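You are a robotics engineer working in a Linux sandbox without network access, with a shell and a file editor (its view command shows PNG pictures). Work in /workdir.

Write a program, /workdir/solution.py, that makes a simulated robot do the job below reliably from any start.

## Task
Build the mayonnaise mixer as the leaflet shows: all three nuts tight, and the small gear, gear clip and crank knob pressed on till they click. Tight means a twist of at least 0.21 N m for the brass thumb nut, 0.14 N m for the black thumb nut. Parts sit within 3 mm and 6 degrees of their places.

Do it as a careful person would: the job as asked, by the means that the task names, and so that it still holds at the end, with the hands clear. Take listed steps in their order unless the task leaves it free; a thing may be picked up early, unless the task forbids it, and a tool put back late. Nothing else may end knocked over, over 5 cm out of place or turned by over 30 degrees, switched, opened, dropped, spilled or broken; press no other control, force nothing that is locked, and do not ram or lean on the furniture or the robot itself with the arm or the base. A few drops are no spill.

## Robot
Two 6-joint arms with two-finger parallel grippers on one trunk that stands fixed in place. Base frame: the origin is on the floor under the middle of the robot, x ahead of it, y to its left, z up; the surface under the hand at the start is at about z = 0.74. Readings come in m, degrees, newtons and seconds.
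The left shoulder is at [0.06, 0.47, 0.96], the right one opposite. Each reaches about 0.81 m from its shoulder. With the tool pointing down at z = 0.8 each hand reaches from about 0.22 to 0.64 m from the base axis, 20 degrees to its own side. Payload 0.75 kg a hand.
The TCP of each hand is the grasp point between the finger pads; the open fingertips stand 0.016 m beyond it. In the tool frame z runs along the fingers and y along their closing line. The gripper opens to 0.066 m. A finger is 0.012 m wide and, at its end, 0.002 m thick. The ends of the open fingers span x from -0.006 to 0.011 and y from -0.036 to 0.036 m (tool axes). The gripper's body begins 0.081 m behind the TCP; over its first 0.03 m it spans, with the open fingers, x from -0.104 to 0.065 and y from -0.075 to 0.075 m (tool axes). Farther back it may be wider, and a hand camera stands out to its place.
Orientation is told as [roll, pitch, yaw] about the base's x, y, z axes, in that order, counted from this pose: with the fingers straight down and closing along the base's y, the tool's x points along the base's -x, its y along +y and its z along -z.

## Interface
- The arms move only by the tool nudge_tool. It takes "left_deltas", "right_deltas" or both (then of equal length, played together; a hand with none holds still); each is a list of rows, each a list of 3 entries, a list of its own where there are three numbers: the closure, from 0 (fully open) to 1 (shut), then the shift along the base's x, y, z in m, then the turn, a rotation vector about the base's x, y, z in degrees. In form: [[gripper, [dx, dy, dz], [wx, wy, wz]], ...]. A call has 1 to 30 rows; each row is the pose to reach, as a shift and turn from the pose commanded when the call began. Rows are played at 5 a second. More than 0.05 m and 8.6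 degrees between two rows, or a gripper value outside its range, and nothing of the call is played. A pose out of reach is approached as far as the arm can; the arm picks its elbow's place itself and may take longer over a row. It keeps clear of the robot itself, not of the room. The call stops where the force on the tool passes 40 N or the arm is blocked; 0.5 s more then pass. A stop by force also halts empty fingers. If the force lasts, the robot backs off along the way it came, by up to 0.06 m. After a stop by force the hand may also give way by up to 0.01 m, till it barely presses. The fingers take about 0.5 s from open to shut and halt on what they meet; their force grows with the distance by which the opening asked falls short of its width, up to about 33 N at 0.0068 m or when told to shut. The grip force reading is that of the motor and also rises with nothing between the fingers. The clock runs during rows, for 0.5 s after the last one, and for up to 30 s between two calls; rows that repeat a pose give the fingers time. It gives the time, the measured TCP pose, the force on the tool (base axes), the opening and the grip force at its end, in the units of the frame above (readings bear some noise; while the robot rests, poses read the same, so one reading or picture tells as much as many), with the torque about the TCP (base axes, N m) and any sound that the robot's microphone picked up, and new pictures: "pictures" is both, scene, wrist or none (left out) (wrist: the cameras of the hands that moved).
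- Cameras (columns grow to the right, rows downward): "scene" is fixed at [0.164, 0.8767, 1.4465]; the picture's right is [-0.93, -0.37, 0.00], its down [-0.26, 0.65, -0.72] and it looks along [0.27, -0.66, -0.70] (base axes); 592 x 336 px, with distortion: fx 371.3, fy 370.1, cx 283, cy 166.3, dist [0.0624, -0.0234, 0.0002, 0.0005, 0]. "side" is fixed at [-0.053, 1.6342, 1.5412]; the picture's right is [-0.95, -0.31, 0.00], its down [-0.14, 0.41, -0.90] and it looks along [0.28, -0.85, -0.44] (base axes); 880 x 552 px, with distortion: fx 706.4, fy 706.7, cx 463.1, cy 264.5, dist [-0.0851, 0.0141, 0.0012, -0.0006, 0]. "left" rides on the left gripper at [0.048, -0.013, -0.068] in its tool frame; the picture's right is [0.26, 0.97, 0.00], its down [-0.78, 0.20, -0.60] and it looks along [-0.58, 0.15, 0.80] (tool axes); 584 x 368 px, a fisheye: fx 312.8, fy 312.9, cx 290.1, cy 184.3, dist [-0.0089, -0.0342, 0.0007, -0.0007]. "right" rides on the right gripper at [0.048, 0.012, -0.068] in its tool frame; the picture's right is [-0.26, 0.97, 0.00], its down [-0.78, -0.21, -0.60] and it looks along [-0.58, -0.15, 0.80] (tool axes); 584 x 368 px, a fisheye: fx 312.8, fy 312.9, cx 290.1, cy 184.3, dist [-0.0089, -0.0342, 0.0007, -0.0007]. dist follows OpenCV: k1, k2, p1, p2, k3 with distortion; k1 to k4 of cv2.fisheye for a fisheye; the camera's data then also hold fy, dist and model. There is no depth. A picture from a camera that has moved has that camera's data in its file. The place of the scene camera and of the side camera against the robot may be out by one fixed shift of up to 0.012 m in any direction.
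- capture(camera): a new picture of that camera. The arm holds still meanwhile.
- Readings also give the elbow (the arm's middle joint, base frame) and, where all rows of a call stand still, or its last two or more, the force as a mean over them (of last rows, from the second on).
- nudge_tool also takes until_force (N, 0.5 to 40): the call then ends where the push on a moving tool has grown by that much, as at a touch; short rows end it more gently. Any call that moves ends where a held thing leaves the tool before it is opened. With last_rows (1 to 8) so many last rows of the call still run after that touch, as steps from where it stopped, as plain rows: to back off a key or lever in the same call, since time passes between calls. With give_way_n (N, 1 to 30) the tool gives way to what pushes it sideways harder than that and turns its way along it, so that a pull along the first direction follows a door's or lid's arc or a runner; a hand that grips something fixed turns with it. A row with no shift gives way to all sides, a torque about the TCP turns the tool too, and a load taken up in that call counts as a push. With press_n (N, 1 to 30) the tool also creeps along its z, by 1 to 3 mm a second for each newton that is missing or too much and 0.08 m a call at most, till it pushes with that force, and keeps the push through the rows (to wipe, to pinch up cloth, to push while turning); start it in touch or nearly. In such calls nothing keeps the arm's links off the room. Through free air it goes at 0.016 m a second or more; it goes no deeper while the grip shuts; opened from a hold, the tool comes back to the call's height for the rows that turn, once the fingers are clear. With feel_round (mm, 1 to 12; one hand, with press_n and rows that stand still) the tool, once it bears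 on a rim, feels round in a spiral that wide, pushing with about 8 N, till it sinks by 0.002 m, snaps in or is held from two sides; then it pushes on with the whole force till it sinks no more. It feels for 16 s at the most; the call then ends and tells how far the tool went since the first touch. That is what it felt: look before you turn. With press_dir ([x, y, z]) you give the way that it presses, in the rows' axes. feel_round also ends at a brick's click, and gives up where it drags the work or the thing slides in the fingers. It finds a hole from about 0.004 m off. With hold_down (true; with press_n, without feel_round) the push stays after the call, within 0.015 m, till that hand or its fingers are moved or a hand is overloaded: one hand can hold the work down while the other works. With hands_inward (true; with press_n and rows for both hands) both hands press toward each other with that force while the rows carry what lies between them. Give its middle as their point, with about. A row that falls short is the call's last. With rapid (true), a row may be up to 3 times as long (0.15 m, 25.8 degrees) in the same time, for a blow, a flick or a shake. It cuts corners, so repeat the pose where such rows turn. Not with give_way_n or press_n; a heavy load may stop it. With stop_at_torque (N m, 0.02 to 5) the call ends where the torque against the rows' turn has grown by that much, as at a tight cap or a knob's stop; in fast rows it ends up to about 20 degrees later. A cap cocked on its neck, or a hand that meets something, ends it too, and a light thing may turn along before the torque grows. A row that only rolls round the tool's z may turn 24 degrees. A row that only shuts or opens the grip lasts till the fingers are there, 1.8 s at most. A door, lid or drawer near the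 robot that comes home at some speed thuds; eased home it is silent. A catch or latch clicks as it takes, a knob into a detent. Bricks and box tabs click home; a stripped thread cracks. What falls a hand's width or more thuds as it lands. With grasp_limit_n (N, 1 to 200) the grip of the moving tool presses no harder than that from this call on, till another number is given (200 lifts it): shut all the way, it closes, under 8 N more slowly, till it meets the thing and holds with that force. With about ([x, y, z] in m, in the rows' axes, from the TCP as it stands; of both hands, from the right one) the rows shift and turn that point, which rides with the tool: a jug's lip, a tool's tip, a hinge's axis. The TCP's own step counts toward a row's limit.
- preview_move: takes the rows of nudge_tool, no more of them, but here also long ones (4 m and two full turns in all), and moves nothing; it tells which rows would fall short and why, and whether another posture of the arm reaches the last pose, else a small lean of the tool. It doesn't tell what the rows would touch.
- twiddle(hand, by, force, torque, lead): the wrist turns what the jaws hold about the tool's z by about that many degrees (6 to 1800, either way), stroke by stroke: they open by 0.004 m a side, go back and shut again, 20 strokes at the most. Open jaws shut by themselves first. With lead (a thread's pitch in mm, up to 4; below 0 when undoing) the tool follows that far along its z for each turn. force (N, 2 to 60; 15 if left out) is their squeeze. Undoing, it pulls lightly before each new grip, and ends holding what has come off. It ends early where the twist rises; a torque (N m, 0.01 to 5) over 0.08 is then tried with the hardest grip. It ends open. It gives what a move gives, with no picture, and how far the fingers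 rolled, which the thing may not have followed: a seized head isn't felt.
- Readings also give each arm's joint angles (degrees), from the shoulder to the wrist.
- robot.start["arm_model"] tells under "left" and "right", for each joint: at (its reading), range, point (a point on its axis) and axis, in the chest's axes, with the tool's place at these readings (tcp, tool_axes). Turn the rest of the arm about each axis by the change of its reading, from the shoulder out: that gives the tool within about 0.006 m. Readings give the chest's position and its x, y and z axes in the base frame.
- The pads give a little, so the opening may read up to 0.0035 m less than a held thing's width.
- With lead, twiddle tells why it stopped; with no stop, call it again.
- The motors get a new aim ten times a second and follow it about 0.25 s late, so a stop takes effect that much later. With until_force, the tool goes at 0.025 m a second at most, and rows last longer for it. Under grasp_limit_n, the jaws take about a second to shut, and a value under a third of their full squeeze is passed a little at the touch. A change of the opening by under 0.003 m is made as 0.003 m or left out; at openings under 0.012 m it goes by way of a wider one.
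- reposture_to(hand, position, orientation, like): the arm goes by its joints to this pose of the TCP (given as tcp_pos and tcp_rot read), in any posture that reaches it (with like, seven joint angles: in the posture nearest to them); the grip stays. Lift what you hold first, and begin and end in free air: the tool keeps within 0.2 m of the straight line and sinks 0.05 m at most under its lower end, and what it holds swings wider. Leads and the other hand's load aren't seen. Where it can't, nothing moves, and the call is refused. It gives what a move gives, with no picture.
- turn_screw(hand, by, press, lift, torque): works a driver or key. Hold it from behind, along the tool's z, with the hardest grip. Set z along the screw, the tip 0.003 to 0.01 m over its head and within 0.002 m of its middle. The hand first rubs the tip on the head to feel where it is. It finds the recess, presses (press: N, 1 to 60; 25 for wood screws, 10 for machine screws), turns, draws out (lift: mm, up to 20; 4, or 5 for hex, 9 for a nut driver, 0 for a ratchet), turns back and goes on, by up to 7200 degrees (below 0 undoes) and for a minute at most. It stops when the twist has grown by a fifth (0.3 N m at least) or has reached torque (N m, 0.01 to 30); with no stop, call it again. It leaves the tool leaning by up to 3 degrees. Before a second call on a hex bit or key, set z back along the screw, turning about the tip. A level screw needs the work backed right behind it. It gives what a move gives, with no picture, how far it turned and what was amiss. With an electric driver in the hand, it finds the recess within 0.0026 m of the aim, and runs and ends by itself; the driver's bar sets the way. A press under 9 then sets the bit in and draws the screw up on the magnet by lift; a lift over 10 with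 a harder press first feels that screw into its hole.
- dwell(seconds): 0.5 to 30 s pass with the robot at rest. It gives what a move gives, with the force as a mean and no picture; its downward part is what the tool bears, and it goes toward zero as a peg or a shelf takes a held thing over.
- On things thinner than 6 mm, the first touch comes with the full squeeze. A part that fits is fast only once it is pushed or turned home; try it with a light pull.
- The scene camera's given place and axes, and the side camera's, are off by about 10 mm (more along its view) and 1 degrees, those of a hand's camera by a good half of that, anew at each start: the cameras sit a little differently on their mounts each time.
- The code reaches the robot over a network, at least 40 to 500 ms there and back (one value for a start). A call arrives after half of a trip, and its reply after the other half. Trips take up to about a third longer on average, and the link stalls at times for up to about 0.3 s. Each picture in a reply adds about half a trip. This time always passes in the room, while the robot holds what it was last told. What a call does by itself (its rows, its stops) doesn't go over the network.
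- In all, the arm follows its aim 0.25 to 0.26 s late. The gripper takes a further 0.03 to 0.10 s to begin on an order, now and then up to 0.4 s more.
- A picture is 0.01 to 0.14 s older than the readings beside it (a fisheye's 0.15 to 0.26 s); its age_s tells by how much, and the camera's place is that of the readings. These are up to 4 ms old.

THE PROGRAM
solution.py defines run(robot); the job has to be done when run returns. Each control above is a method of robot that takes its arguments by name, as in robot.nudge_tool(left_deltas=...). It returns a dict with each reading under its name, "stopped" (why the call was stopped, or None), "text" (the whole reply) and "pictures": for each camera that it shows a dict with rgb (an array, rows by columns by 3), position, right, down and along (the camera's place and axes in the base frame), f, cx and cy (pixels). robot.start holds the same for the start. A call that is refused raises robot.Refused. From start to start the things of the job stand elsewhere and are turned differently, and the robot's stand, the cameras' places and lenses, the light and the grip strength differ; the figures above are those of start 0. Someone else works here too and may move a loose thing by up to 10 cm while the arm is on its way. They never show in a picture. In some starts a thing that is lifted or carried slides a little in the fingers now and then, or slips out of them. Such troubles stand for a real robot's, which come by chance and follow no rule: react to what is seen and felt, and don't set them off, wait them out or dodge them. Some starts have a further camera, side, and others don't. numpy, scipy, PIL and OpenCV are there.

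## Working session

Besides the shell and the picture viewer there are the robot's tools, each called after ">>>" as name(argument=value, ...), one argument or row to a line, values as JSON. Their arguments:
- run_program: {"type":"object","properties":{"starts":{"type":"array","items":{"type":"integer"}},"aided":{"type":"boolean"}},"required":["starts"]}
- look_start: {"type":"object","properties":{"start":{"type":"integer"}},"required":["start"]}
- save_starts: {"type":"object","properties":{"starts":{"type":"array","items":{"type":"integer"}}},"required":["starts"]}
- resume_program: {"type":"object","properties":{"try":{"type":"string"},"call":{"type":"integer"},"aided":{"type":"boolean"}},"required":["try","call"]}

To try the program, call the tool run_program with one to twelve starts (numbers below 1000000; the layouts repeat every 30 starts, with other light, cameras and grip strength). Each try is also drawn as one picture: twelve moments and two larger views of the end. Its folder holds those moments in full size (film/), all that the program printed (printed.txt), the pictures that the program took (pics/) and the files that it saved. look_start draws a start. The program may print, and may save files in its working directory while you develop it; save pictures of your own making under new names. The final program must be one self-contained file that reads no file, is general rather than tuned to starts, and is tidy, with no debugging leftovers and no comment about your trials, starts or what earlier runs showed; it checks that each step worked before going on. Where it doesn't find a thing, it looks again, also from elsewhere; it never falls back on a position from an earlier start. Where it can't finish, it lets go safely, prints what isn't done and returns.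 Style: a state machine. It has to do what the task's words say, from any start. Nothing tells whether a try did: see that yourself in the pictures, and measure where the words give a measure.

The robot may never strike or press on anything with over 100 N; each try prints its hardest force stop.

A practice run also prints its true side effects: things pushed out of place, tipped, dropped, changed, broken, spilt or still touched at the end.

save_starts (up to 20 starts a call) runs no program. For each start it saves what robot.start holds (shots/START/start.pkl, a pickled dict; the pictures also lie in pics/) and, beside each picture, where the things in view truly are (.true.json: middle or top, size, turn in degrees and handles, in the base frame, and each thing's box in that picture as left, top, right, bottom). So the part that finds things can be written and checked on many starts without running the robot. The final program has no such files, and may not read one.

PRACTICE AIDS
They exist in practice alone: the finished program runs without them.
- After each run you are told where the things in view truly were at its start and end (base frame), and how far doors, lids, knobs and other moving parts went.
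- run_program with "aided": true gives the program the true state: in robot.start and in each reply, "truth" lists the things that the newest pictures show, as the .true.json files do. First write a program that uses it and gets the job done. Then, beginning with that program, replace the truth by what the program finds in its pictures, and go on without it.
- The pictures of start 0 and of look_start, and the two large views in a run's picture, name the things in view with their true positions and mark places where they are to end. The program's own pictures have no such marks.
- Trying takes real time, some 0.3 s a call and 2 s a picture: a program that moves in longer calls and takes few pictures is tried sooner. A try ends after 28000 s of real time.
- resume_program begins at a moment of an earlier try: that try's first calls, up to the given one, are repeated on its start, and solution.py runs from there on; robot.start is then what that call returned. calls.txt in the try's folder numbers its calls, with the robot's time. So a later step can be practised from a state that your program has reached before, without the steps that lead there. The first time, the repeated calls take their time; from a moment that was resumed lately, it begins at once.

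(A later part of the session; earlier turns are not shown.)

```bash
cd /workdir && sed -n 295,332p src/80_assembly.py; cat src/30_shapes.py src/40_arm.py
```

```text
    # Moving it

    def goals_of(self, thing):
        """The poses that the thing may have in its place, and what speaks against each. The crank's pin is to
        point ahead as in the leaflet, unless that is too far for the hands."""
        if thing.part.name != 'large gear':
            return thing.place @ thing.part.spins, 0.0
        ways = np.arange(0, 360, 30)
        goals = thing.place @ spin(2, ways)
        far = np.min([np.linalg.norm(apply(goals, (*CRANK_PIN, 0))[:, :2] - hand.errors[:2], axis=1) for hand in self.scene.hands], 0)
        return goals, 7.0 * (ways > 0) + np.maximum(far - 735, 0) / 4

    def plan_move(self):
        """Takes the part straight to its place if one hand can do that well, else by way of the tray."""
        scene, thing, part = self.scene, self.thing, self.thing.part
        takes = scene.takes(thing, scene.obstacles())
        if not np.isfinite(min(hold.cost for hold in takes)):
            return self.make_room
        obstacles, direct = scene.obstacles(thing), np.inf
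        if thing is self.step:
            goals, extra = self.goals_of(thing)
            gives = holds(scene.hands, part, goals, thing.rise, obstacles + [(part.shape, goals[0])], 1.0, extra)
            take, give = min(zip(takes, gives), key=lambda pair: pair[0].cost + pair[1].cost)
            direct, self.goal, self.stopover = take.cost + give.cost, give.pose, False
            note('plan', take.hand.name, direct, 'least', min(hold.cost for hold in takes), min(hold.cost for hold in gives), 'lean', take.grip.lean, take.grip.touch, take.grip.opening)
        else:
            gives = [Hold(grip.cost, hand, grip, None) for hand in scene.hands for grip in part.grips]
            obstacles += [(Shape().tube(90, 0, 160), shift(*at[:2])) for at in (np.zeros(3), self.step.middle)]
        if direct > min(hold.cost for hold in takes) + min(hold.cost for hold in gives) + 3.5 + 3 * thing.stopovers:
            cost, first, rest = plan_stopover(part, takes, gives, scene.hiders(thing) + scene.clutter, obstacles)
            note('stopover', cost, first and (first.hand.name, first.grip.lean, rest[:3, 3].round(), angle(rest[:3, 2], Z).round()))
            if cost < direct + 2.5 - 3 * thing.stopovers:
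                take, self.goal, self.stopover, direct = first, rest, True, cost
        if not np.isfinite(direct):
            raise Trouble(f'there is no way to move the {part.name}')
        scene.use(take.hand)
        self.grip, thing.pose = take.grip, take.pose
# ----------------------------------------------------------------------------
# The shapes of the gripper, the mixer's base and what stands round it.
# ----------------------------------------------------------------------------
FINGERTIP, FULL_OPENING = 16.0, 66.0
POSTS = ((-15, 85), (-15, -85), (93.8, 0))
TABLE_TOP, BLOCK_TOP, BASE_TOP, POST_TOP, DECK_TOP, STUD_TOP = -12.0, 12.0, 18.0, 108.0, 118.0, 129.1


def finger_shape(opening):
    """Both fingers in the tool frame, as they look."""
    s = Shape()
    for side in (1, -1):
        def at(x, y, z):
            return np.array([x, side * (y + opening / 2), z])
        near, far, near_out, far_out = at(8.9, -0.2, 14.4), at(-1, -0.2, 14.4), at(8.9, 1.4, 14.4), at(-1, 1.4, 14.4)
        knee, knee_out, back = at(16.4, 3.9, -24), at(16.4, 18.9, -24), at(-20.3, 5.1, -40)
        s.line(near, far, weight=2).line(near_out, knee_out).line(far, back).line(near, knee, weight=0.5)
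        s.hull([near, far, near_out, far_out, knee, knee_out, back, at(-31, 8, -70), at(-31, 32, -70),
                at(19, 8, -70), at(19, 32, -70)])
        s.hull([at(x, y, z) for x, z in ((16, -24), (23, -31), (26.5, -40), (25, -52), (10, -60), (5, -30))
                for y in (4.5, 25)])
    return s


def gripper_points(opening):
    """Points on the outside of the gripper in the tool frame, each with the room that it needs round it."""
    points = []
    for z in (16, 12, 7, 1, -7, -15, -24, -33, -43, -55, -68):
        x0, x1, y0, y1, room = (np.interp(-z, (-16, 0, 24, 40, 70), ends) for ends in (
            (-6, -7, -15, -21, -31), (9, 12, 16.5, 26.5, 26.5), (0, 0, 4, 5, 8), (2, 8, 19, 27, 40), (0, 0, 1, 2, 4)))
        points += [(x, side * (y + opening / 2), z, room) for x in (x0, (x0 + x1) / 2, x1) for y in (y0, y1) for side in (1, -1)]
    for xs, ys, zs in (((-28, 0, 28), np.linspace(-75, 75, 7), (-83, -112)), ((-104, -80, -55), (-24, 0, 24), (-83, -130)),
                       ((34, 64), (-33, 0, 33), (-62, -98)), ((-35, 35), (-35, 35), (-145, -180, -215))):
        points += zip(*grid(xs, ys, zs, [8]))
    return np.array(points)


def base_shape():
    s = Shape(4.0).outline([(-74, -104.2), (114.2, -104.2), (114.2, 104.2), (-74, 104.2)], 16.6)
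    s.box(-74, 114.2, -104.2, 104.2, 0, 16.6).tube(60.3, 16, 22.5, bore=56.9)
    s.spacing = 2.5
    s.circle(56.9, 22.5, weight=0.5).circle(60.3, 22.5, weight=0.5).circle(56.9, 17, weight=0.5).circle(60.3, 17, weight=0.5)
    s.spacing = 1.5
    for at in POSTS:
        s.rod(8.7, BASE_TOP, POST_TOP, at, weight=0.5).circle(8.7, POST_TOP, at)
    for at in POSTS[:2]:
        s.rod(3.75, POST_TOP, STUD_TOP - 1, at).circle(3.05, STUD_TOP, at, weight=0.5)
    return s


def tray_shape():
    s = Shape(8.0).box(-169.3, 129.3, -399.3, 399.3, TABLE_TOP, -0.7)
    for z in (-0.7, TABLE_TOP):
        s.outline([(-169.3, -399.3), (129.3, -399.3), (129.3, 399.3), (-169.3, 399.3)], z)
    return s


def stand_shapes():
    """The holders on the tray."""
    stands = [(x, y, r, h) for x, r, h in ((-54.7, 10.8, 11.7), (-121.7, 8.1, 23.7)) for y in (275, 340)]
    stands += [(-79.8, 180, 9.9, 21.7), (-125, 65, 3.9, 15)]
    blocks = ((-40, 18, -200, -190), (-40, 18, -310, -300), (99, 109, -275, -225))
    return [Shape().tube(r, 0, h, (x, y)) for x, y, r, h in stands] + [Shape().box(*sides, 0, BLOCK_TOP) for sides in blocks]


def upright(*shapes):
    """The shapes as (shape, pose) pairs."""
    return [(shape, np.eye(4)) for shape in shapes]


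BASE, STANDS = base_shape(), stand_shapes()
FIXTURE = tray_shape().add(BASE)
SURFACES = Shape().box(-900, 600, -1200, 1200, -200, TABLE_TOP), Shape().box(-170, 130, -400, 400, -200, 0)
ROBOT_PLATE = Shape().box(-300, 172, -610, 610, 600, 845)    # in the robot's frame
# The room that the hands keep out of till they have seen what is in it.
ROOM_FOR_PARTS = Shape().box(-230, 200, -700, 750, 0, 110)
ROOM_FOR_LEAFLET = Shape().hull([(x, y, z) for x, z in ((190, -12), (270, 270), (400, 270), (400, -12)) for y in (-330, 330)])


# ----------------------------------------------------------------------------
# The arms: kinematics, their errors as the pictures show them, and moves that allow for the joints' friction.
# ----------------------------------------------------------------------------
SIDE = {'left': 1, 'right': -1}
UPPER_ARM, FOREARM, HAND, CRANK = np.hypot(300, 60), 300.0, 200.0, np.degrees(np.arctan2(60, 300))
FLANGE = spin(1, 90)
LOWEST, HIGHEST = np.array([-120, -80, 27, -165, 14, -170]), np.array([120, 66, 160, 165, 122, 170])
PLAY = np.array([0.29, 0.07, 0.18, 0.12, 0.13, 0.25])    # how far a joint trails its command,
DRAG = np.array([0, 0.08, 0.057, 0, 0, 0])    # and how much further for the weight that it bears
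SAG = np.array([0, 0.145, 0.096, 0.3, 0.3, 0])
STIFFNESS = np.array([1.6, 5.3, 4.3, 1.5, 1.6, 0.54])    # N m for each degree


def joint_frames(q):
    """The frames after each of the six joints, and the tool's, from the shoulder."""
    frames = [spin(2, q[..., 0])]
    frames.append(frames[-1] @ spin(1, q[..., 1] + CRANK))
    frames.append(frames[-1] @ shift(z=UPPER_ARM) @ spin(1, q[..., 2] - CRANK - 90))
    frames.append(frames[-1] @ shift(x=FOREARM) @ spin(0, q[..., 3]))
    frames.append(frames[-1] @ spin(1, q[..., 4]))
    frames.append(frames[-1] @ spin(0, q[..., 5]))
    return frames + [frames[-1] @ shift(x=HAND) @ FLANGE]


def joints_for(T):
    """The joint angles for tool poses told from the shoulder. Out of reach, the elbow comes out straight."""
    way = apply(T, -HAND * Z)
    far = np.clip(np.linalg.norm(way, axis=-1), 50, UPPER_ARM + FOREARM - 1e-6)
    bend = 180 - np.degrees(np.arccos((UPPER_ARM ** 2 + FOREARM ** 2 - far ** 2) / (2 * UPPER_ARM * FOREARM)))
    lift = np.degrees(np.arccos((UPPER_ARM ** 2 + far ** 2 - FOREARM ** 2) / (2 * UPPER_ARM * far)))
    arm = [heading(way), angle(way, Z) - lift - CRANK, bend + CRANK]
    M = inv(spin(2, arm[0]) @ spin(1, arm[1] + arm[2] - 90)) @ T @ inv(FLANGE)
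    wrist = [np.arctan2(M[..., 1, 0], -M[..., 2, 0]), np.arccos(np.clip(M[..., 0, 0], -1, 1)), np.arctan2(M[..., 0, 1], M[..., 0, 2])]
    return np.stack(arm + [np.degrees(a) for a in wrist], -1)


def jacobian(q, point=(0, 0, 0)):
    """For a degree of each joint: the shift of a point that rides with the tool, and the turn."""
    frames = np.array(joint_frames(q))
    axes = frames[np.arange(6), :3, (2, 1, 1, 0, 1, 0)]
    return np.column_stack([np.radians(np.cross(axes, apply(frames[6], point) - frames[:6, :3, 3])), axes]).T


def command_for(q, side):
    """The command that brings the joints to q from that side."""
    lever = jacobian(q, (0, 0, -160))[2]
    return q + SAG * lever + side * (PLAY + DRAG * np.abs(lever))


class Hand:
    def __init__(self, robot, name, origin):
        self.robot, self.name = robot, name
        self.shoulder = 1000 * (np.array(robot.start['chest position']) + robot.start['arm_model'][name]['point'][1])
        self.clicks = 0    # how many have been heard
        self.read(robot.start)
        self.told_mount = inv(pose(self.shoulder) @ joint_frames(self.reading)[-1]) @ View(robot.start['pictures'][name]).pose
        # The shoulder's place, the joints' offsets, and the shift and turn of the camera on its mount.
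        self.expected = np.r_[self.shoulder - origin, np.zeros(12)]
        self.doubt = np.array([25, 25, 15, 2, 2, 2, 3, 3, 3, 5, 5, 5, 0.5, 0.5, 0.5])
        self.errors = self.expected.copy()
        self.sightings = []
        self.side = np.zeros(6)    # the way that each joint last went
        self.lead = command_for(self.joints, self.side) - self.joints    # how far its command is ahead of it
        self.closure = 0.0
        self.load = None    # the shape in the fingers, and its pose in the tool frame
        self.cast = np.zeros(2)

    def read(self, reply):
        self.reply = reply
        axes = Rotation.from_euler('xyz', reply[self.name + '_tcp_rot'], degrees=True).as_matrix() @ np.diag([-1, 1, -1])
        T = pose(1000 * np.array(reply[self.name + '_tcp_pos']) - self.shoulder, axes)
        sign = -SIDE[self.name]
        q = np.delete(reply[self.name + '_joint angles'], 2) * (sign, 1, 1, sign, 1, sign)
        J = jacobian(q)
        self.reading = q + np.linalg.solve(J.T @ J + np.eye(6), J.T @ twist(T, joint_frames(q)[-1]))
        self.opening, self.squeeze = 1000 * reply[self.name + '_opening'], reply[self.name + '_grasp_force']
        self.clicks += any(word in str(reply.get('heard')) for word in ('snap', 'click'))

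    @property
    def joints(self):
        return self.reading + self.errors[3:9]

    @property
    def mount(self):
        return pose(self.errors[9:12]) @ turn(self.errors[12:], self.told_mount[:3, 3]) @ self.told_mount

    @property
    def tool(self):
        return self.tool_at(self.joints)

    def tool_at(self, q):
        return pose(self.errors[:3]) @ joint_frames(q)[-1]

    def joints_for(self, T):
        return joints_for(pose(-self.errors[:3]) @ T)

    def margin(self, q):
        """How many degrees the joints have to spare; below zero where the arm can't take that posture."""
        q = q - self.errors[3:9] * (1, 1, 0, 1, 1, 1)
        spare = np.minimum(q - LOWEST, HIGHEST - q)
        spare[..., 2] -= max(self.errors[5], 0)
        return spare.min(-1)

    def learn(self):
        """Finds the errors that best explain where the camera was seen to be."""
        trust = np.ones(len(self.sightings))
        for _ in range(4):
            normal = np.diag(self.doubt ** -2.0)
            pull = normal @ (self.expected - self.errors)
            for k, (reading, camera, spread) in enumerate(self.sightings):
                q, mount = reading + self.errors[3:9], self.mount
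                tool = self.tool_at(q)
                J = np.column_stack([np.eye(6, 3), jacobian(q, mount[:3, 3]), np.kron(np.eye(2), tool[:3, :3])])
                miss, weight = twist(camera, tool @ mount), np.linalg.inv(spread)
                normal += trust[k] * J.T @ weight @ J
                pull += trust[k] * J.T @ weight @ miss
                trust[k] = 1 / (1 + miss @ weight @ miss / 25) if _ else 1
            self.errors = self.errors + np.linalg.solve(normal, pull)

    def follow(self, path, rest=0, push=0.0, touching=False, **options):
        """Goes through the joint angles of the path, leading each joint by its play and by the push. In free air,
        where the arm comes to rest tells how far off its command is. Gives the last reply."""
        begin = here = self.joints
        side, aims = self.side, [here + self.lead]
        for q, extra in zip(path, np.broadcast_to(push, np.shape(path))):
            goes = np.abs(q - here) > 0.04
            here, side = np.where(goes, q, here), np.where(goes, np.sign(q - here), side)
            aims.append(command_for(here, side) + extra)
        poses = list(joint_frames(np.array(aims) - self.errors[3:9])[-1])
        rows = poses[:1]
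        for A, B in zip(poses, poses[1:]):
            count = int(np.ceil(max(np.divide(gap(A, B), (49, 8.4))) / (3 if options.get('rapid') else 1) + 1e-9))
            rows += [blend(A, B, (k + 1) / count) for k in range(count)]
        rows += rows[-1:] * rest
        while len(rows) > 1:
            last = len(rows) <= 31
            count = len(rows) - 1 if last else min(30, len(rows) - 5)
            self.nudge([twist(T, rows[0]) for T in rows[1:count + 1]], **{k: v for k, v in options.items() if last or k != 'pictures'})
            if self.reply['stopped'] or self.fell_short:
                self.forget_command()
                return self.reply
            rows = rows[count:]
        trust = 0.0 if touching else 0.6 if np.abs(here - begin).max() < 8 else 1.0
        self.side, self.lead = side, aims[-1] + trust * (command_for(self.joints, side) - aims[-1]) - self.joints
        return self.reply

    def forget_command(self):
        self.side = np.zeros(6)
        self.lead = command_for(self.joints, self.side) - self.joints

    def nudge(self, steps, **options):
        rows = [[self.closure, [float(a) / 1000 for a in step[:3]], [float(a) for a in step[3:]]] for step in steps]
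        before = self.reading
        self.read(self.robot.nudge_tool(**{self.name + '_deltas': rows}, **options))
        self.lead = self.lead + before - self.reading
        return self.reply

    @property
    def fell_short(self):
        return any('out of reach' in key for key in self.reply)

    def set_opening(self, width):
        self.closure = float(np.clip(1 - width / FULL_OPENING, 0, 1))

    def swing_through(self, corners, speed=1.0, **options):
        """Goes by the joints through these postures, starting and ending gently."""
        corners = np.array([self.joints, *corners])
        fine = np.concatenate([np.linspace(a, b, 12, endpoint=False) for a, b in zip(corners, corners[1:])] + [corners[-1:]])
        poses = self.tool_at(fine)
        steps = twist(poses[1:], poses[:-1])
        cost = np.maximum(np.linalg.norm(steps[:, :3], axis=1) / 38, np.linalg.norm(steps[:, 3:], axis=1) / 7.5) / speed
        done = np.r_[0, np.cumsum(cost + 1e-6)]
        pace = np.ones(int(np.ceil(done[-1] + 1.2)))
        pace[[0, -1]] = 0.4
        marks = np.cumsum(pace) / pace.sum() * done[-1]
        return self.follow(np.column_stack([np.interp(marks, done, joint) for joint in fine.T]), **options)

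    def straight_to(self, T, step=12.0, **options):
        begin = self.tool
        count = int(np.ceil(max(np.divide(gap(begin, T), (step, 4))) + 1e-9))
        return self.follow(self.joints_for(np.array([blend(begin, T, (k + 1) / count) for k in range(count)])), **options)

    def wrist_step(self, point, aside, roll=(0, 0, 0)):
        """The joints' steps that shift a point of the tool a little sideways, by the light wrist joints mostly."""
        weights = np.array([1, 1, 0.3, 0.4, 0.4, 1.5])
        J = weights[:, None] * jacobian(self.joints, point)
        goal = weights * np.concatenate([aside, np.broadcast_to(roll, np.shape(aside))], -1)
        return goal @ J @ np.linalg.inv(J.T @ J + np.diag([300, 3000, 600, 0.1, 0.1, 0.1]))

    def steer(self, T, point, step=3.0, **options):
        """Takes a point of the tool to where the pose T has it. The wrist makes up for a small miss sideways."""
        miss = twist(T @ pose(point), self.tool @ pose(point))
        if norm(miss[:2]) > 3.5 or norm(miss[3:]) > 2:
            return self.straight_to(T, step, **options)
        aside = self.wrist_step(point, miss[:3] * (1, 1, 0), miss[3:])
        fall = miss[2] - jacobian(self.joints, point)[2] @ aside
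        shares = np.linspace(0, 1, 2 + int(abs(fall) / step))[1:]
        return self.follow(self.joints_for(shift(z=shares * fall * (abs(fall) > 0.7)) @ self.tool) + aside, **options)

    def settle(self, T, point, within=0.7, tries=3):
        """Steers till the point is in its place."""
        for _ in range(tries):
            miss = apply(T, point) - apply(self.tool, point)
            if norm(miss[:2]) < within and abs(miss[2]) < 1.8:
                break
            self.steer(shift(z=-miss[2] * (abs(miss[2]) < 1.8)) @ T, point)

    def bearing(self, force, point):
        """How far the joints' commands have to lead for a point of the tool to bear down with that force."""
        return -np.degrees(jacobian(self.joints, point)[2]) * force / 1000 / STIFFNESS

    def view(self):
        """The hand camera's picture where the hand is, with the camera's true pose."""
        if self.name not in self.reply.get('pictures', ()):
            self.reply = {**self.reply, 'pictures': self.robot.capture(camera=self.name)['pictures']}
        view = View(self.reply['pictures'][self.name])
        view.hand, view.pose, view.cast = self, self.tool @ self.mount, self.cast
        view.blockers = [(finger_shape(self.opening), inv(self.mount))]
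        if self.load:
            view.blockers.append((self.load[0], inv(self.mount) @ self.load[1]))
        return view
```

```bash
cd /workdir && cat src/50_planning.py src/60_calibration.py
```

```text
# ----------------------------------------------------------------------------
# Planning: clearance, ways through free air, and places to look from.
# ----------------------------------------------------------------------------
GAZE = unit([0, -0.24, 1])    # where a thing is best seen in a hand camera: just beyond the fingertips
STANDOFF = 42.0    # how far behind its grip the tool takes a last look
LIFT = 32.0    # how far a part is lifted off its ground


class Trouble(Exception):
    """A step can't be done the way it was tried."""


def distances(points, obstacles, far):
    """How far each point is from the (shape, pose) obstacles, up to a limit."""
    free = np.full(len(points), float(far))
    x, y, z = points.T.copy()
    for shape, T in obstacles if len(points) else ():
        skin = apply(T, shape.skin)
        low, high = skin.min(0) - far, skin.max(0) + far
        near = np.flatnonzero((z < high[2]) & (y > low[1]) & (y < high[1]) & (x > low[0]) & (x < high[0]))
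        if len(near):
            free[near] = np.minimum(free[near], shape.distance(apply(inv(T), points[near])))
    return free


def clearance(poses, points, obstacles, far=60.0):
    """For each pose of the points: how far they stay from the obstacles, beyond the room that they need."""
    free = distances(apply(poses, points[:, :3]).reshape(-1, 3), obstacles, far)
    return (free.reshape(len(poses), len(points)) - points[:, 3]).min(1)


def moving_points(hand):
    points = gripper_points(max(hand.opening, FULL_OPENING * (1 - hand.closure)))
    if hand.load:
        points = np.vstack([points, np.pad(apply(hand.load[1], hand.load[0].skin), ((0, 0), (0, 1)))])
    return points


def travel(hand, q, obstacles, room=20.0, **options):
    """Goes to a posture through free air, in an arch as high as it has to be."""
    points, begin = moving_points(hand), hand.joints
    best = None
    for rise in (0, 6, 12, 20, 30, 42):
        up = np.array([0, -rise, 0, 0, 0, 0])
        corners = [begin + 0.04 * (q - begin) + up, q + 0.04 * (begin - q) + up, q] if rise else [q]
        fine = np.concatenate([np.linspace(a, b, 2 + int(np.abs(b - a).max() / 2.5)) for a, b in zip([begin] + corners, corners)])
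        poses = hand.tool_at(fine)
        free = clearance(poses, points, obstacles)
        need = np.minimum.reduce([np.full(len(fine), room)] + [
            free[end] - 2 + 0.25 * np.linalg.norm(poses[:, :3, 3] - poses[end, :3, 3], axis=1) for end in (0, -1)])
        spare = (free - need).min()
        if best is None or spare > best[0]:
            best = spare, corners
        if spare > 0:
            break
    reply = hand.swing_through(best[1], **options)
    if reply['stopped'] or hand.fell_short:
        raise Trouble(f'the {hand.name} arm did not get through ({reply["stopped"] or "out of reach"})')
    return reply


def lookouts(hand, point, distance, obstacles, room=15.0):
    """The postures from which the hand's camera sees the point: joints, and the direction from point to camera."""
    way, lean, roll = grid(np.arange(0, 360, 30), np.arange(5, 66, 10), np.arange(0, 360, 20))
    frames = pose(point) @ spin(2, way) @ spin(1, lean) @ shift(z=distance)
    tools = frames @ spin(2, roll) @ swing(GAZE, -Z) @ inv(hand.mount)
    q = hand.joints_for(tools)
    ok = hand.margin(q) > 3
    ok[ok] = clearance(tools[ok], moving_points(hand), obstacles) > room
    return q[ok], frames[ok, :3, 2]


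def effort(hand, q, begin=None):
    """About the seconds that it takes to get to each posture."""
    return np.linalg.norm((q - (hand.joints if begin is None else begin)) * (1.3, 1.3, 1, 0.8, 0.8, 0.8), axis=-1) / 37


def look_from(hand, q, obstacles):
    travel(hand, q, obstacles, rest=2, pictures='wrist')
    return hand.view()


def access(hand, tools, opening, rise, obstacles, care=1.0):
    """For each tool pose, what it costs to come and go there: with open fingers along the tool, and from above.
    A stretched arm moves less exactly, which counts as much as the care."""
    stations = np.stack([tools @ shift(z=-back) for back in (0, 10, 24, STANDOFF)] + [shift(z=rise) @ tools], 1)
    q = hand.joints_for(stations)
    spare = hand.margin(q).min(1)
    cost = np.where((spare > 0) & (np.ptp(q, axis=1).max(1) < 50), 3 / (2 + np.abs(spare)), np.inf)
    points, free = gripper_points(opening), np.full(len(tools), np.inf)
    for k in range(4):
        ok = np.isfinite(cost)
        free[ok] = np.minimum(free[ok], clearance(stations[ok, k], points, obstacles, 14.0) - 0.5 * k)
        cost[free < 0.3] = np.inf
    stretch = (np.maximum(70 - q[:, 0, 2], 0) / 26) ** 2
    return cost + 3 / (0.7 + np.clip(free, 0, 4)) + (q[:, 0, 3] / 150) ** 2 + (q[:, 0, 5] / 300) ** 2 + care * stretch


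def grip_costs(hand, grips, poses, rise, obstacles, care=1.0):
    """The cost of access for each grip (rows) with the part at each pose (columns)."""
    tools = poses @ np.array([grip.pose for grip in grips])[:, None]
    openings = np.array([grip.opening for grip in grips])
    costs = np.zeros(tools.shape[:2])
    for opening in set(openings):
        rows = openings == opening
        costs[rows] = access(hand, tools[rows].reshape(-1, 4, 4), opening, rise, obstacles, care).reshape(-1, len(poses))
    return costs


@dataclass
class Hold:
    """A hand's grip on a part, and the pose of the part that suits it best out of several."""
    cost: float
    hand: Hand
    grip: Grip
    pose: np.ndarray


def holds(hands, part, poses, rise, obstacles, care=1.0, extra=0.0):
    """A hold for each hand and grip."""
    return [Hold(grip.cost / 2 + row.min(), hand, grip, poses[row.argmin()]) for hand in hands
            for grip, row in zip(part.grips, grip_costs(hand, part.grips, poses, rise, obstacles, care) + extra)]


def choice_of(options):
    """The best holds, no two of them with the same hand and lean."""
    kept = {}
    for hold in sorted(options, key=lambda hold: hold.cost):
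        if np.isfinite(hold.cost):
            kept.setdefault((hold.hand, hold.grip.lean), hold)
    return list(kept.values())[:14]


def resting_poses(part, tilt, things):
    """Poses at that tilt on free spots of the tray. Those of one row differ only by a turn about the part's axis."""
    spots = np.column_stack(grid(np.arange(-155, 120, 12), np.arange(-380, 381, 12), [8]))
    reach = np.linalg.norm(apply(spin(1, tilt), part.shape.skin - part.middle)[:, :2], axis=1).max()
    spots = spots[(distances(spots, things, reach + 20) > reach + 12) & (off_tray(spots) < -reach - 3)] * (1, 1, 0)
    lying = spin(1, tilt) @ pose(-part.middle)
    lying = shift(z=-apply(lying, part.shape.skin)[:, 2].min()) @ lying
    ways, twins = (np.arange(0, 360, 30), (0, 180)) if tilt else ([0], np.arange(0, 360, 15))
    return (pose(spots[::1 + len(spots) // 36])[:, None] @ spin(2, ways) @ lying).reshape(-1, 1, 4, 4) @ spin(2, twins)


def plan_stopover(part, takes, gives, things, obstacles):
    """Where to put the part down so that it can be taken anew for one of the holds that give it to its place:
    the cost in all, the hold that takes it now, and its pose there."""
    def costs_at(poses, hold):
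        costs = grip_costs(hold.hand, [hold.grip], poses.reshape(-1, 4, 4), LIFT, obstacles, 0.5)
        return hold.cost + hold.grip.cost / 2 + costs.reshape(poses.shape[:2])
    best, takes = (np.inf, None, None), choice_of(takes)
    for tilt in part.rests:
        poses = resting_poses(part, tilt, things)
        if len(poses) and takes and (tilt <= 90 or best[1] is None):
            onward = np.min([costs_at(poses, hold).min(1) for hold in choice_of(gives)] + [np.full(len(poses), 30)], 0)
            costs = np.array([costs_at(poses, hold) for hold in takes]) + onward[:, None]
            k, row, twin = np.unravel_index(costs.argmin(), costs.shape)
            best = min(best, (costs.min(), takes[k], poses[row, twin]), key=lambda plan: plan[0])
    return best


# ----------------------------------------------------------------------------
# Finding the mixer, and measuring the arms against it.
# ----------------------------------------------------------------------------
TABLE_HEIGHT = 740.0
SIGHTING_NOISE = np.diag(np.square([0.3, 0.3, 0.3, 0.06, 0.06, 0.06]))


def teal_middle(view, height):
    """The middle of the largest teal patch, taken to lie at that height."""
    r, g, b = np.moveaxis(view.smooth, 2, 0)
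    teal = (g > 1.35 * r + 8) & (b > 1.25 * r + 6) & (b < 1.25 * g) & (g < 1.45 * b)
    count, labels, stats, _ = cv2.connectedComponentsWithStats(cv2.morphologyEx(teal.astype(np.uint8), cv2.MORPH_OPEN, np.ones((3, 3))))
    if count < 2 or stats[1:, 4].max() < 150:
        return None
    largest = view.at_height(np.argwhere(labels == 1 + stats[1:, 4].argmax())[:, ::-1], height)
    points = view.at_height(np.argwhere(labels > 0)[:, ::-1], height)
    points = points[np.linalg.norm(points - np.median(largest, 0), axis=1) < 190]
    return np.percentile(points, (4, 96), axis=0).mean(0)


def find_mixer(robot):
    """The mixer's origin in the robot's frame, roughly."""
    for camera in ('scene', 'side', 'left', 'right'):
        if camera in robot.start['pictures']:
            view = View(robot.start['pictures'][camera])
            middle = teal_middle(view, TABLE_HEIGHT - TABLE_TOP + BASE_TOP)
            if middle is not None:
                guess = pose(middle - (20, 0, BASE_TOP))
                found = slide_shape(view, FIXTURE, guess, 35)[1]
                return view.at_height(view.project(found[:3, 3]), guess[2, 3])
    raise Trouble('the mixer base is nowhere to be seen')


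def measure_fingers(hand, view, wide):
    """The camera's mount as the fingers' edges show it, and the score of the fit."""
    placed, blockers = view.pose, view.blockers
    view.pose, view.blockers = hand.told_mount, []
    shape, known = blockers[0][0], hand.told_mount @ inv(hand.mount)
    starts = [known] + (list(shift(*grid((-7, 0, 7), (-7, 0, 7)))) if wide else [])
    fit = max((fit_shape([view], shape, np.eye(4), [5, 5, 5, 0.5, 0.5, 0.5], 14 if wide else 5, start=T) for T in starts),
              key=lambda f: f.score)
    view.pose, view.blockers = placed, blockers
    return fit.score, twist(inv(fit.pose) @ hand.told_mount, hand.told_mount)


def sight_mixer(hand, view, shape, others=(), wide=False):
    """Fits the fixed shape to the picture and tells the hand where its camera was. False if it isn't seen."""
    eye, tool = view.pose[:3, 3], hand.tool
    doubt = [30, 30, 30, 8, 8, 8] if wide else [3, 3, 3, 1, 1, 1]
    fit = fit_shape([view], shape, np.eye(4), doubt, 10 if wide else 4, others, pivot=eye)
    if wide and fit.score < 0.55:
        matches = [slide_shape(view, shape, turn(roll * tool[:3, 2] + pitch * tool[:3, 1], tool[:3, 3]), 75)
                   for roll, pitch in zip(*grid(range(-12, 13, 3), (-4, 0, 4)))]
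        fits = [fit_shape([view], shape, T, doubt, 10, pivot=eye) for _, T in sorted(matches, key=lambda m: -m[0])[:4]]
        fit = max(fits + [fit], key=lambda f: f.score)
    note('sight', fit.score, fit.count, twist(inv(fit.pose) @ view.pose, view.pose))
    if fit.score < 0.4 or fit.count < 80:
        return False
    hand.sightings.append((hand.reading, inv(fit.pose) @ view.pose, 4 * fit.spread + SIGHTING_NOISE))
    hand.learn()
    view.pose = inv(fit.pose) @ view.pose
    return True


def calibrate(hand, obstacles):
    """Looks at the base from postures that tell most about the arm's errors."""
    hand.sightings = []
    q = np.vstack([lookouts(hand, (10, 30 * SIDE[hand.name], 40), distance, obstacles, 38)[0] for distance in (230, 300, 380)])
    q = q[clearance(shift(z=-35) @ hand.tool_at(q), moving_points(hand), obstacles) > 34]
    q = q[::1 + len(q) // 400]
    slopes = np.array([np.column_stack([np.eye(6, 3), jacobian(a, hand.mount[:3, 3]), np.kron(np.eye(2), hand.tool_at(a)[:3, :3])]) for a in q])
    news = np.swapaxes(slopes, 1, 2) @ np.linalg.inv(2 * SIGHTING_NOISE) @ slopes
    known, fingers = np.diag(hand.doubt ** -2.0), []
    for _ in range(18):
        gain = np.linalg.slogdet(known + news)[1]
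        choice = np.argmax(gain - 0.45 * effort(hand, q))
        view = look_from(hand, q[choice], obstacles)
        fingers.append(measure_fingers(hand, view, wide=sum(score > 0.7 for score, _ in fingers) < 2))
        best = max(score for score, _ in fingers)
        if best > 0.55:
            hand.expected[9:] = np.median([error for score, error in fingers if score > best - 0.15], 0)
            hand.doubt[9:] = (0.4, 0.4, 0.4, 0.3, 0.3, 0.3)
            hand.learn()
        view = hand.view()
        if sight_mixer(hand, view, FIXTURE, wide=True):
            known = known + news[choice]
        note(hand.name, 'calibration', len(hand.sightings), fingers[-1][0], hand.errors)
        q, news = np.delete(q, choice, 0), np.delete(news, choice, 0)
        if len(hand.sightings) >= 10:
            return
    raise Trouble(f'the {hand.name} camera did not find the base often enough')


def park(hand, obstacles):
    travel(hand, np.array([-15.0 * SIDE[hand.name], -35, 105, 0, 95, 0]), obstacles)
```

```bash
cd /workdir && cat src/65_finding.py; cat dev/m1.py dev/build.py dev/sub.py; ls dev runs | head -150
```

```text
# ----------------------------------------------------------------------------
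# Finding the parts: their colours tell where to try, and their edges how they lie.
# ----------------------------------------------------------------------------
CLOTH_TINT, TRAY_TINT = (0.42, -0.68), (0.22, -0.13)
DARK_PARTS = ('needle', 'clip', 'black nut')


def off_tray(at):
    return np.maximum(np.abs(at[..., 0] + 20) - 150, np.abs(at[..., 1]) - 400)


def on_base(at):
    return (np.abs(at[..., 0] - 20) < 94) & (np.abs(at[..., 1]) < 104)


def ground_at(at, margin=0.0):
    """The height of the surface under a point."""
    return np.select([off_tray(at) > -margin, ~on_base(at), at[..., 2] < POST_TOP], [TABLE_TOP, 0.0, BASE_TOP], DECK_TOP)


def grounds(part, at):
    """The heights of the surfaces that the part may rest on about there. The deck has blocks under it."""
    return {float(ground_at(at + 20 * way)) for way in (X, Y, -X, -Y)} | ({BLOCK_TOP} if part.name == 'deck' else set())


def above_ground(part, T):
    """How far the part is above what is under it. On the mixer it may rest at any height."""
    skin = apply(T, part.shape.skin)
    if on_base(skin).any() and skin[:, 2].min() > BASE_TOP - 3:
        return 0.0
    height = (skin[:, 2] - np.minimum(ground_at(skin, 3.0), 0)).min()
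    return min(height, height - BLOCK_TOP * (part.name == 'deck'), key=abs)


def rested(part, T):
    """The pose set right where it is all but upright, or all but on its ground."""
    if angle(T[:3, 2], Z) < 4:
        T = swing(T[:3, 2], Z, apply(T, part.middle)) @ T
    height = above_ground(part, T)
    return shift(z=-height) @ T if -5 < height < 2 else T


def tint_of(colours, cast):
    logs = np.log(colours + 6.0)
    return logs[..., ::2] - logs[..., 1:2] - cast


def likeness(tints, tint):
    """From 0 to 1. A colour may be paler or deeper than told, but its hue has to fit. Grey may be bluish."""
    off, depth = tints - tint, norm(tint)
    if tint == GREY:
        off = off - 0.7 * np.minimum(off @ unit(TRAY_TINT), 0)[..., None] * unit(TRAY_TINT)
    along = off @ unit(tint)
    return np.exp(-0.5 * ((along / (0.055 + 0.3 * depth)) ** 2 + ((off ** 2).sum(-1) - along ** 2) / (0.055 + 0.07 * depth) ** 2))


def in_sight(view, points, others=()):
    ok = view.inside(view.project(points))
    ok[ok] = ~hidden_in(view, points[ok], others)
    return ok


def stands_out(colours, white):
    """From 0 to 1: how much darker the colours are than the white round them."""
    return 1 - np.exp(-(np.maximum(np.log((white[..., 1] + 6) / (colours[..., 1] + 6)), 0) / 0.55) ** 2)


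def colour_cast(views):
    """The tint that the white table has in these pictures."""
    spots = np.column_stack(grid(np.arange(-200, 160, 10), np.arange(-560, 560, 10), [TABLE_TOP]))
    spots = spots[off_tray(spots) > 15]
    colours = np.concatenate([view.sample(view.project(spots)[None])[0][in_sight(view, spots)] for view in views])
    return np.median(tint_of(colours, 0), 0)


class Chart:
    """What several pictures show at each spot at some height over the surfaces that are under a level."""
    STEP = 2.5

    def __init__(self, views, low, high, level=0.0, height=9.0):
        self.views, self.raised = views, height > 20
        self.spots = np.stack(np.meshgrid(*(np.arange(a, b, self.STEP) for a, b in zip(low, high)), [level], indexing='ij'), -1)[:, :, 0]
        self.spots[..., 2] = ground_at(self.spots) + height
        self.layers = []
        for view in views:
            way = view.pose[:3, 3] - self.spots
            weight = (250 * way[..., 2] / (way ** 2).sum(-1)) ** 4
            seen = np.linalg.norm(way[..., :2], axis=-1) < 1.1 * way[..., 2]
            seen[seen] = in_sight(view, self.spots[seen], upright(BASE))
            small = view.reduced(0.5)
            around = cv2.morphologyEx(small.smooth, cv2.MORPH_CLOSE, cv2.getStructuringElement(cv2.MORPH_ELLIPSE, (17, 17)))
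            here, around = (small.sample(small.project(self.spots), image)[seen] for image in (small.smooth, around))
            on_tray = off_tray(self.spots - way * self.spots[..., 2:] / way[..., 2:])[seen] < -3
            self.layers.append((seen, weight[seen], tint_of(here, view.cast), np.maximum(stands_out(here, around), on_tray)))

    def share(self, tint):
        """For each spot, the share of the pictures that have that tint there. The bare table doesn't count as grey."""
        total, weights = np.zeros(self.spots.shape[:2]), np.full(self.spots.shape[:2], 0.03)
        for seen, weight, tints, not_table in self.layers:
            total[seen] += weight * likeness(tints, tint) * (not_table if tint == GREY else 1)
            weights[seen] += weight
        return total / weights

    def free(self, others, margin=4):
        """The spots that none of the (shape, pose) pairs covers."""
        spots = self.spots.reshape(-1, 3)
        return np.all([distances(spots + up * Z, others, margin + 1) > margin for up in (-5, 7)], 0).reshape(self.spots.shape[:2])

    def blobs(self, part, count, others):
        """The spots that look most like the part's top. Shadows are grey too, so a grey spot has to stand out
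        on all sides."""
        inner, outer = (np.linalg.norm((points - part.middle)[:, :2], axis=1) for points in (part.core, part.shape.skin))
        inner, outer = inner.min() - 3, outer.max()
        steps = np.arange(-int(outer / self.STEP) - 5, int(outer / self.STEP) + 6) * self.STEP
        offsets = np.stack(np.meshgrid(steps, steps), -1)
        out = np.abs(np.linalg.norm(offsets, axis=-1) - (inner + outer) / 2) - (outer - inner) / 2
        sectors = [(out > 4) & (out < 12) & (np.abs(wrap(heading(offsets) - way)) < 25) for way in range(0, 360, 30)]
        share = self.share(part.tint) * self.free(others)
        on, *beside = (cv2.filter2D(share, -1, area / area.sum()) for area in [out < 0] + sectors)
        heat = on - 0.8 * (np.max(beside, 0) if part.tint == GREY else np.mean(beside, 0))
        peaks = (heat == cv2.dilate(heat, np.ones((len(steps) * 2 // 3,) * 2))) & (heat > max(0.01, 0.15 * heat.max()))
        return self.spots[peaks][np.argsort(-heat[peaks])[:count]]

    def outlines(self, part, count, others):
        """The spots where the outline of a part without a colour of its own matches best."""
        spots = self.spots[12::24, 12::24][self.free(others)[12::24, 12::24]]
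        matches = [max(search_near(self.views, part, at, 32, others, (0,)), key=lambda match: match[0]) for at in spots]
        return [apply(T, part.middle) for _, T in sorted(matches, key=lambda match: -match[0])[:count]]

    def cloth(self, others):
        """The heap of cloth as a list of (shape, pose) pairs, empty if there is none."""
        cloth = (self.share(CLOTH_TINT) > 0.3) & self.free(others, 12)
        count, labels, stats, _ = cv2.connectedComponentsWithStats(cv2.morphologyEx(cloth.astype(np.uint8), cv2.MORPH_CLOSE, np.ones((5, 5))))
        if count < 2 or stats[1:, 4].max() * self.STEP ** 2 < 5000:
            return []
        spots = self.spots[labels == 1 + stats[1:, 4].argmax()]
        rim = spots[(spots @ spin(2, np.arange(0, 360, 20))[:, :3, 0].T).argmax(0)] - spots.mean(0)
        return upright(Shape().hull(spots.mean(0) + np.vstack([0.95 * rim - 9 * Z, 0.85 * rim + 15 * Z, 0.5 * rim + 55 * Z])))


def attitudes(part, tilts, period):
    """The turns that the part may rest in, so close together that its outline moves by a few millimetres."""
    phases = np.arange(0, period, min(period / 3, 5)) if period else [0]
    return [spin(2, way) @ spin(1, tilt) @ spin(2, phase - way) for tilt in tilts for phase in phases
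            for way in np.linspace(0, 360, max(1, int(np.sin(np.radians(tilt)) * part.size * 0.6)), endpoint=False)]


def best_views(views, at, size, others, count=2):
    """The pictures that show most of what is round a spot, and from nearest."""
    points = at + size * np.column_stack(grid(*[(-0.5, 0, 0.5)] * 2, (0, 0.3)))
    worth = [in_sight(view, points, others).mean() ** 2 / norm(view.pose[:3, 3] - at) ** 2 for view in views]
    return [views[k] for k in np.argsort(worth)[::-1][:count]]


def rough_poses(views, part, at, radius, turns, others):
    """For each turn of a part that rests near a spot: how well its outline matches at best, and its pose then."""
    grain = 3.0 if part.size > 200 else 0.85
    coarse = [view.reduced(min(1.0, norm(view.pose[:3, 3] - at) / view.focal[0] / grain)) for view in views]
    others = in_the_way(views, part.shape, pose(at), others)
    steps = np.linspace(-radius, radius, 2 * int(radius / grain / 1.2) + 1)
    spots = np.column_stack([*grid(at[0] + steps, at[1] + steps), np.zeros(len(steps) ** 2)])
    level = np.mean([apply(R, part.shape.edges[:, :3])[:, 2].mean() - apply(R, part.shape.skin)[:, 2].min() for R in turns[::5]])
    matches = []
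    for ground in grounds(part, at):
        spots[:, 2] = ground + level
        slides = [view.project(spots) - view.project(spots[len(spots) // 2]) for view in coarse]
        reaches = [int(np.abs(slide).max()) + 1 for slide in slides]
        cells = [tuple(np.round(slide + reach).astype(int).T[::-1]) for slide, reach in zip(slides, reaches)]
        for R in turns:
            lying = R @ pose(-part.middle)
            lying = shift(z=-level - apply(lying, part.shape.skin)[:, 2].min()) @ lying
            total, weight = np.zeros(len(spots)), 0.1
            for view, reach, cell in zip(coarse, reaches, cells):
                match, share = match_map(view, part.shape, pose(spots[len(spots) // 2]) @ lying, reach, others)
                total, weight = total + share * match[cell], weight + share
            matches.append((total.max() / weight, pose(spots[total.argmax()]) @ lying))
    return matches


def refit(views, part, guess, others, off=2.0, tilt=3.0, reach=6.0):
    doubt = [off, off, off, tilt, tilt, tilt if part.period else 0.1]
    return fit_shape(views, part.shape, guess, doubt, reach, others, pivot=part.middle)


def colour_fits(views, part, T, others):
    """How much of the part at that pose has the part's colour. On the white table a dark part has to stand out."""
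    points, middle, fits = apply(T, part.core), apply(T, part.middle), []
    for view in views:
        colours, around = (view.sample(view.project(p)[None])[0] for p in (points, middle + 22 * spin(2, np.arange(0, 360, 20))[:, :3, 0]))
        like = likeness(tint_of(colours, view.cast), part.tint)
        if part.name in DARK_PARTS and off_tray(middle) > 5:
            like *= stands_out(colours, np.percentile(around, 70, axis=0))
        fits += list(like[in_sight(view, points, others)])
    return float(np.mean(fits)) if fits else 0.0


def turned_to_pin(views, gear, T, others):
    """The large gear's fit, turned by whole teeth so that its pin is where the pictures show it: it has edges,
    and its top is not red."""
    around = in_the_way(views, gear.shape, T, others) + [(Shape().tube(11.8, 10, 22).tube(4, 22, 32), T)]

    def evidence(T):
        top, total = apply(T, np.column_stack(grid(CRANK_PIN[0] + np.array([-1.5, 0, 1.5]), (-1.5, 0, 1.5), [22]))), 0.0
        for view in views:
            fit = fit_shape([view], PIN, T, [0.4] * 3 + [0.1] * 3, 2, around)
            red = np.clip(tint_of(view.sample(view.project(top)[None])[0], view.cast)[:, 0] - 0.2, 0, 0.5) * in_sight(view, top, around)
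            total += (fit.score - 0.25) * fit.count / 90 - red.mean()
        return total
    poses = T @ spin(2, np.arange(0, 360, 11.25))
    return refit(views, gear, poses[np.argmax([evidence(pose) + 0.25 * (k == 0) for k, pose in enumerate(poses)])], others)


def best_fit(views, part, matches, others, count=5):
    """Fits the best of the rough poses. Its score is then that of edges and colour together."""
    fits = []
    for _, T in sorted(matches, key=lambda match: -match[0])[:count]:
        near = best_views(views, apply(T, part.middle), 0.6 * part.size, others)
        fit = refit(near, part, T, others, 3.0, 7.0, 14.0 if part.size > 200 else 8.0)
        if part.name == 'large gear':
            fit = turned_to_pin(near, part, fit.pose, others)
        fit.score *= np.exp(-(max(abs(above_ground(part, fit.pose)) - 3, 0) / 10) ** 2)
        if part.tint:
            fit.score *= min(1.0, colour_fits(near, part, fit.pose, others) / 0.4)
        fits.append(fit)
    return max(fits, key=lambda fit: fit.score)


def search_near(views, part, at, radius, others, tilts):
    turns = attitudes(part, tilts, 11.25 if part.name == 'large gear' else part.period)
    return rough_poses(best_views(views, at, 0.6 * part.size, others), part, at, radius, turns, others)


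def search_chart(chart, part, count, others, tilts):
    """The part's likely fits in the chart, best first. The search ends once so many of them are beyond doubt."""
    fits = []
    if chart.raised:
        if part.name != 'needle':
            return fits
        tilts = (0,)
    things = [pair for pair in others if pair[0] not in STANDS]
    for at in chart.blobs(part, 8, things) if part.tint else chart.outlines(part, 5, things):
        matches = search_near(chart.views, part, at, min(8 + 0.2 * part.size, 45), others, tilts)
        if part.size > 140:
            matches = search_near(chart.views, part, apply(max(matches, key=lambda match: match[0])[1], part.middle), 10, others, tilts)
        fits = apart(fits + [best_fit(chart.views, part, matches, others)], part)
        if part.tint != GREY and sum(fit.score > 0.45 for fit in fits) >= count:
            break
    return fits


def apart(fits, part):
    """The fits from best to worst, without those that overlap a better one."""
    kept = []
    for fit in sorted(fits, key=lambda fit: -fit.score):
        if not overlaps(part, fit.pose, [(part.shape, other.pose) for other in kept]):
            kept.append(fit)
    return kept


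def overlaps(part, T, others):
    return (distances(apply(T, part.core), others, 1.0) < -0.5).mean() > 0.15


def find_leaflet(views):
    """The leaflet's pose, or None if it isn't behind the tray."""
    spots = np.column_stack(grid((195, 245, 295), np.arange(-300, 40, 50), [30]))
    matches = [match for at in spots for match in rough_poses(best_views(views, at, 100, ()), LEAFLET, at, 28, spin(2, np.arange(-20, 21, 4)), ())]
    fit = best_fit(views, LEAFLET, matches, ())
    note('leaflet', fit.score, fit.pose[:3, 3], heading(fit.pose[:3, 0]))
    return fit.pose if fit.score > 0.3 else None


MOST_SETBACKS=6
_give_up=Assembly.give_up
def give_up(s):
    note('SKIPPED',s.step.part.name); _give_up(s); s.step.done=True; SKIPPED.append(s.step.part.name)
    if s.step.pose is None: s.step.pose=s.step.place
    return s.choose_part if LOG.t<3300 else s.finish
Assembly.give_up=give_up; SKIPPED=[]
def main(robot):
    job,state=begin(robot)
    for _ in range(5):
        try: job.run(state); break
        except Exception: note('CRASH',_tb.format_exc()); print(_tb.format_exc()[-300:]); state=job.give_up
    left=[t.part.name for t in job.scene.things if not t.done]+SKIPPED
    print('Not done:',left) if left else print('built'); note('END',left)
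"""python3 dev/build.py [main.py] [run call] : src + harness + main -> solution.py ; no args: final build"""
import sys,glob,re
src=''.join(open(f).read() for f in sorted(glob.glob('/workdir/src/[0-9]*.py')))
if len(sys.argv)>1:
    src+=open('/workdir/dev/harness.py').read()
    if len(sys.argv)>2:
        import pickle
        class U(pickle.Unpickler): pass
        L=[]
        for run,n in zip(sys.argv[2::2],sys.argv[3::2]):
            c=[c for c in pickle.load(open(f'/workdir/runs/{run}/log.pkl','rb'))['calls'] if c['n']<=int(n) and 'left_tcp_pos' in c['rep']][-1]['rep']
            L.append((f'/workdir/runs/{run}',int(n),list(c['left_tcp_pos'])+list(c['right_tcp_pos'])))
        src+=f"RESUMES={L}\n"
    src+=open(sys.argv[1]).read()
else:
    out=[]; 
    for l in src.split('\n'):
        if re.match(r'\s*(note|checkpoint)\(',l): continue
        out.append(l)
    src='\n'.join(out).rstrip()+'\n'
src="import os as _o\nfor _k in ('OMP_NUM_THREADS','OPENBLAS_NUM_THREADS'): _o.environ[_k]='1'\n"*(len(sys.argv)>1)+src
compile(src,'solution.py','exec'); open('/workdir/solution.py','w').write(src); print(len(src.split('\n')),'lines')
def sub(f,a,b,cnt=1):
    f='/workdir/src/'+[n for n in __import__('os').listdir('/workdir/src') if n.startswith(f)][0] if len(f)==2 else f
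    s=open(f).read(); assert a in s,(f,a); open(f,'w').write(s.replace(a,b,cnt))
dev:
aid.py
an_lag.py
an_lag2.py
armdata.pkl
base0.py
base_par.pkl
build.py
cal_base.py
cal_base2.py
cal_base3.py
cal_base4.py
cal_base5.py
cal_base6.py
cal_finger.py
cal_parts.py
check_test.py
closeups.py
data_sum.py
find_test.py
harness.py
label.py
lib.py
m1.py
m2.py
m_close.py
m_data.py
m_stair.py
mont.py
moved.py
old_arm.py
parts.pkl
pin_data.py
plan_test.py
src_old
stats.py
sub.py
t.py
t2.py

runs:
003_start0
004_start0
005_start0
005_start1
005_start6
006_start0
006_start6
007_start0
008_start0
008_start16
008_start22
008_start3
009_start20
009_start28
009_start3
010_start3
011_start3
012_start20
013_start20
014_start20
015_start20
016_start20
017_start0
017_start16
017_start28
018_start30
018_start31
018_start32
018_start33
018_start34
018_start35
019_start36
019_start37
020_start38
020_start39
020_start40
020_start41
020_start42
020_start43
020_start44
020_start45
020_start46
020_start47
020_start48
021_start49
021_start52
021_start53
021_start55
021_start56
021_start57
022_start56
023_start57
024_start50
024_start51
024_start54
024_start58
024_start59
024_start60
024_start61
024_start62
024_start63
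024_start67
024_start85
024_start87
```

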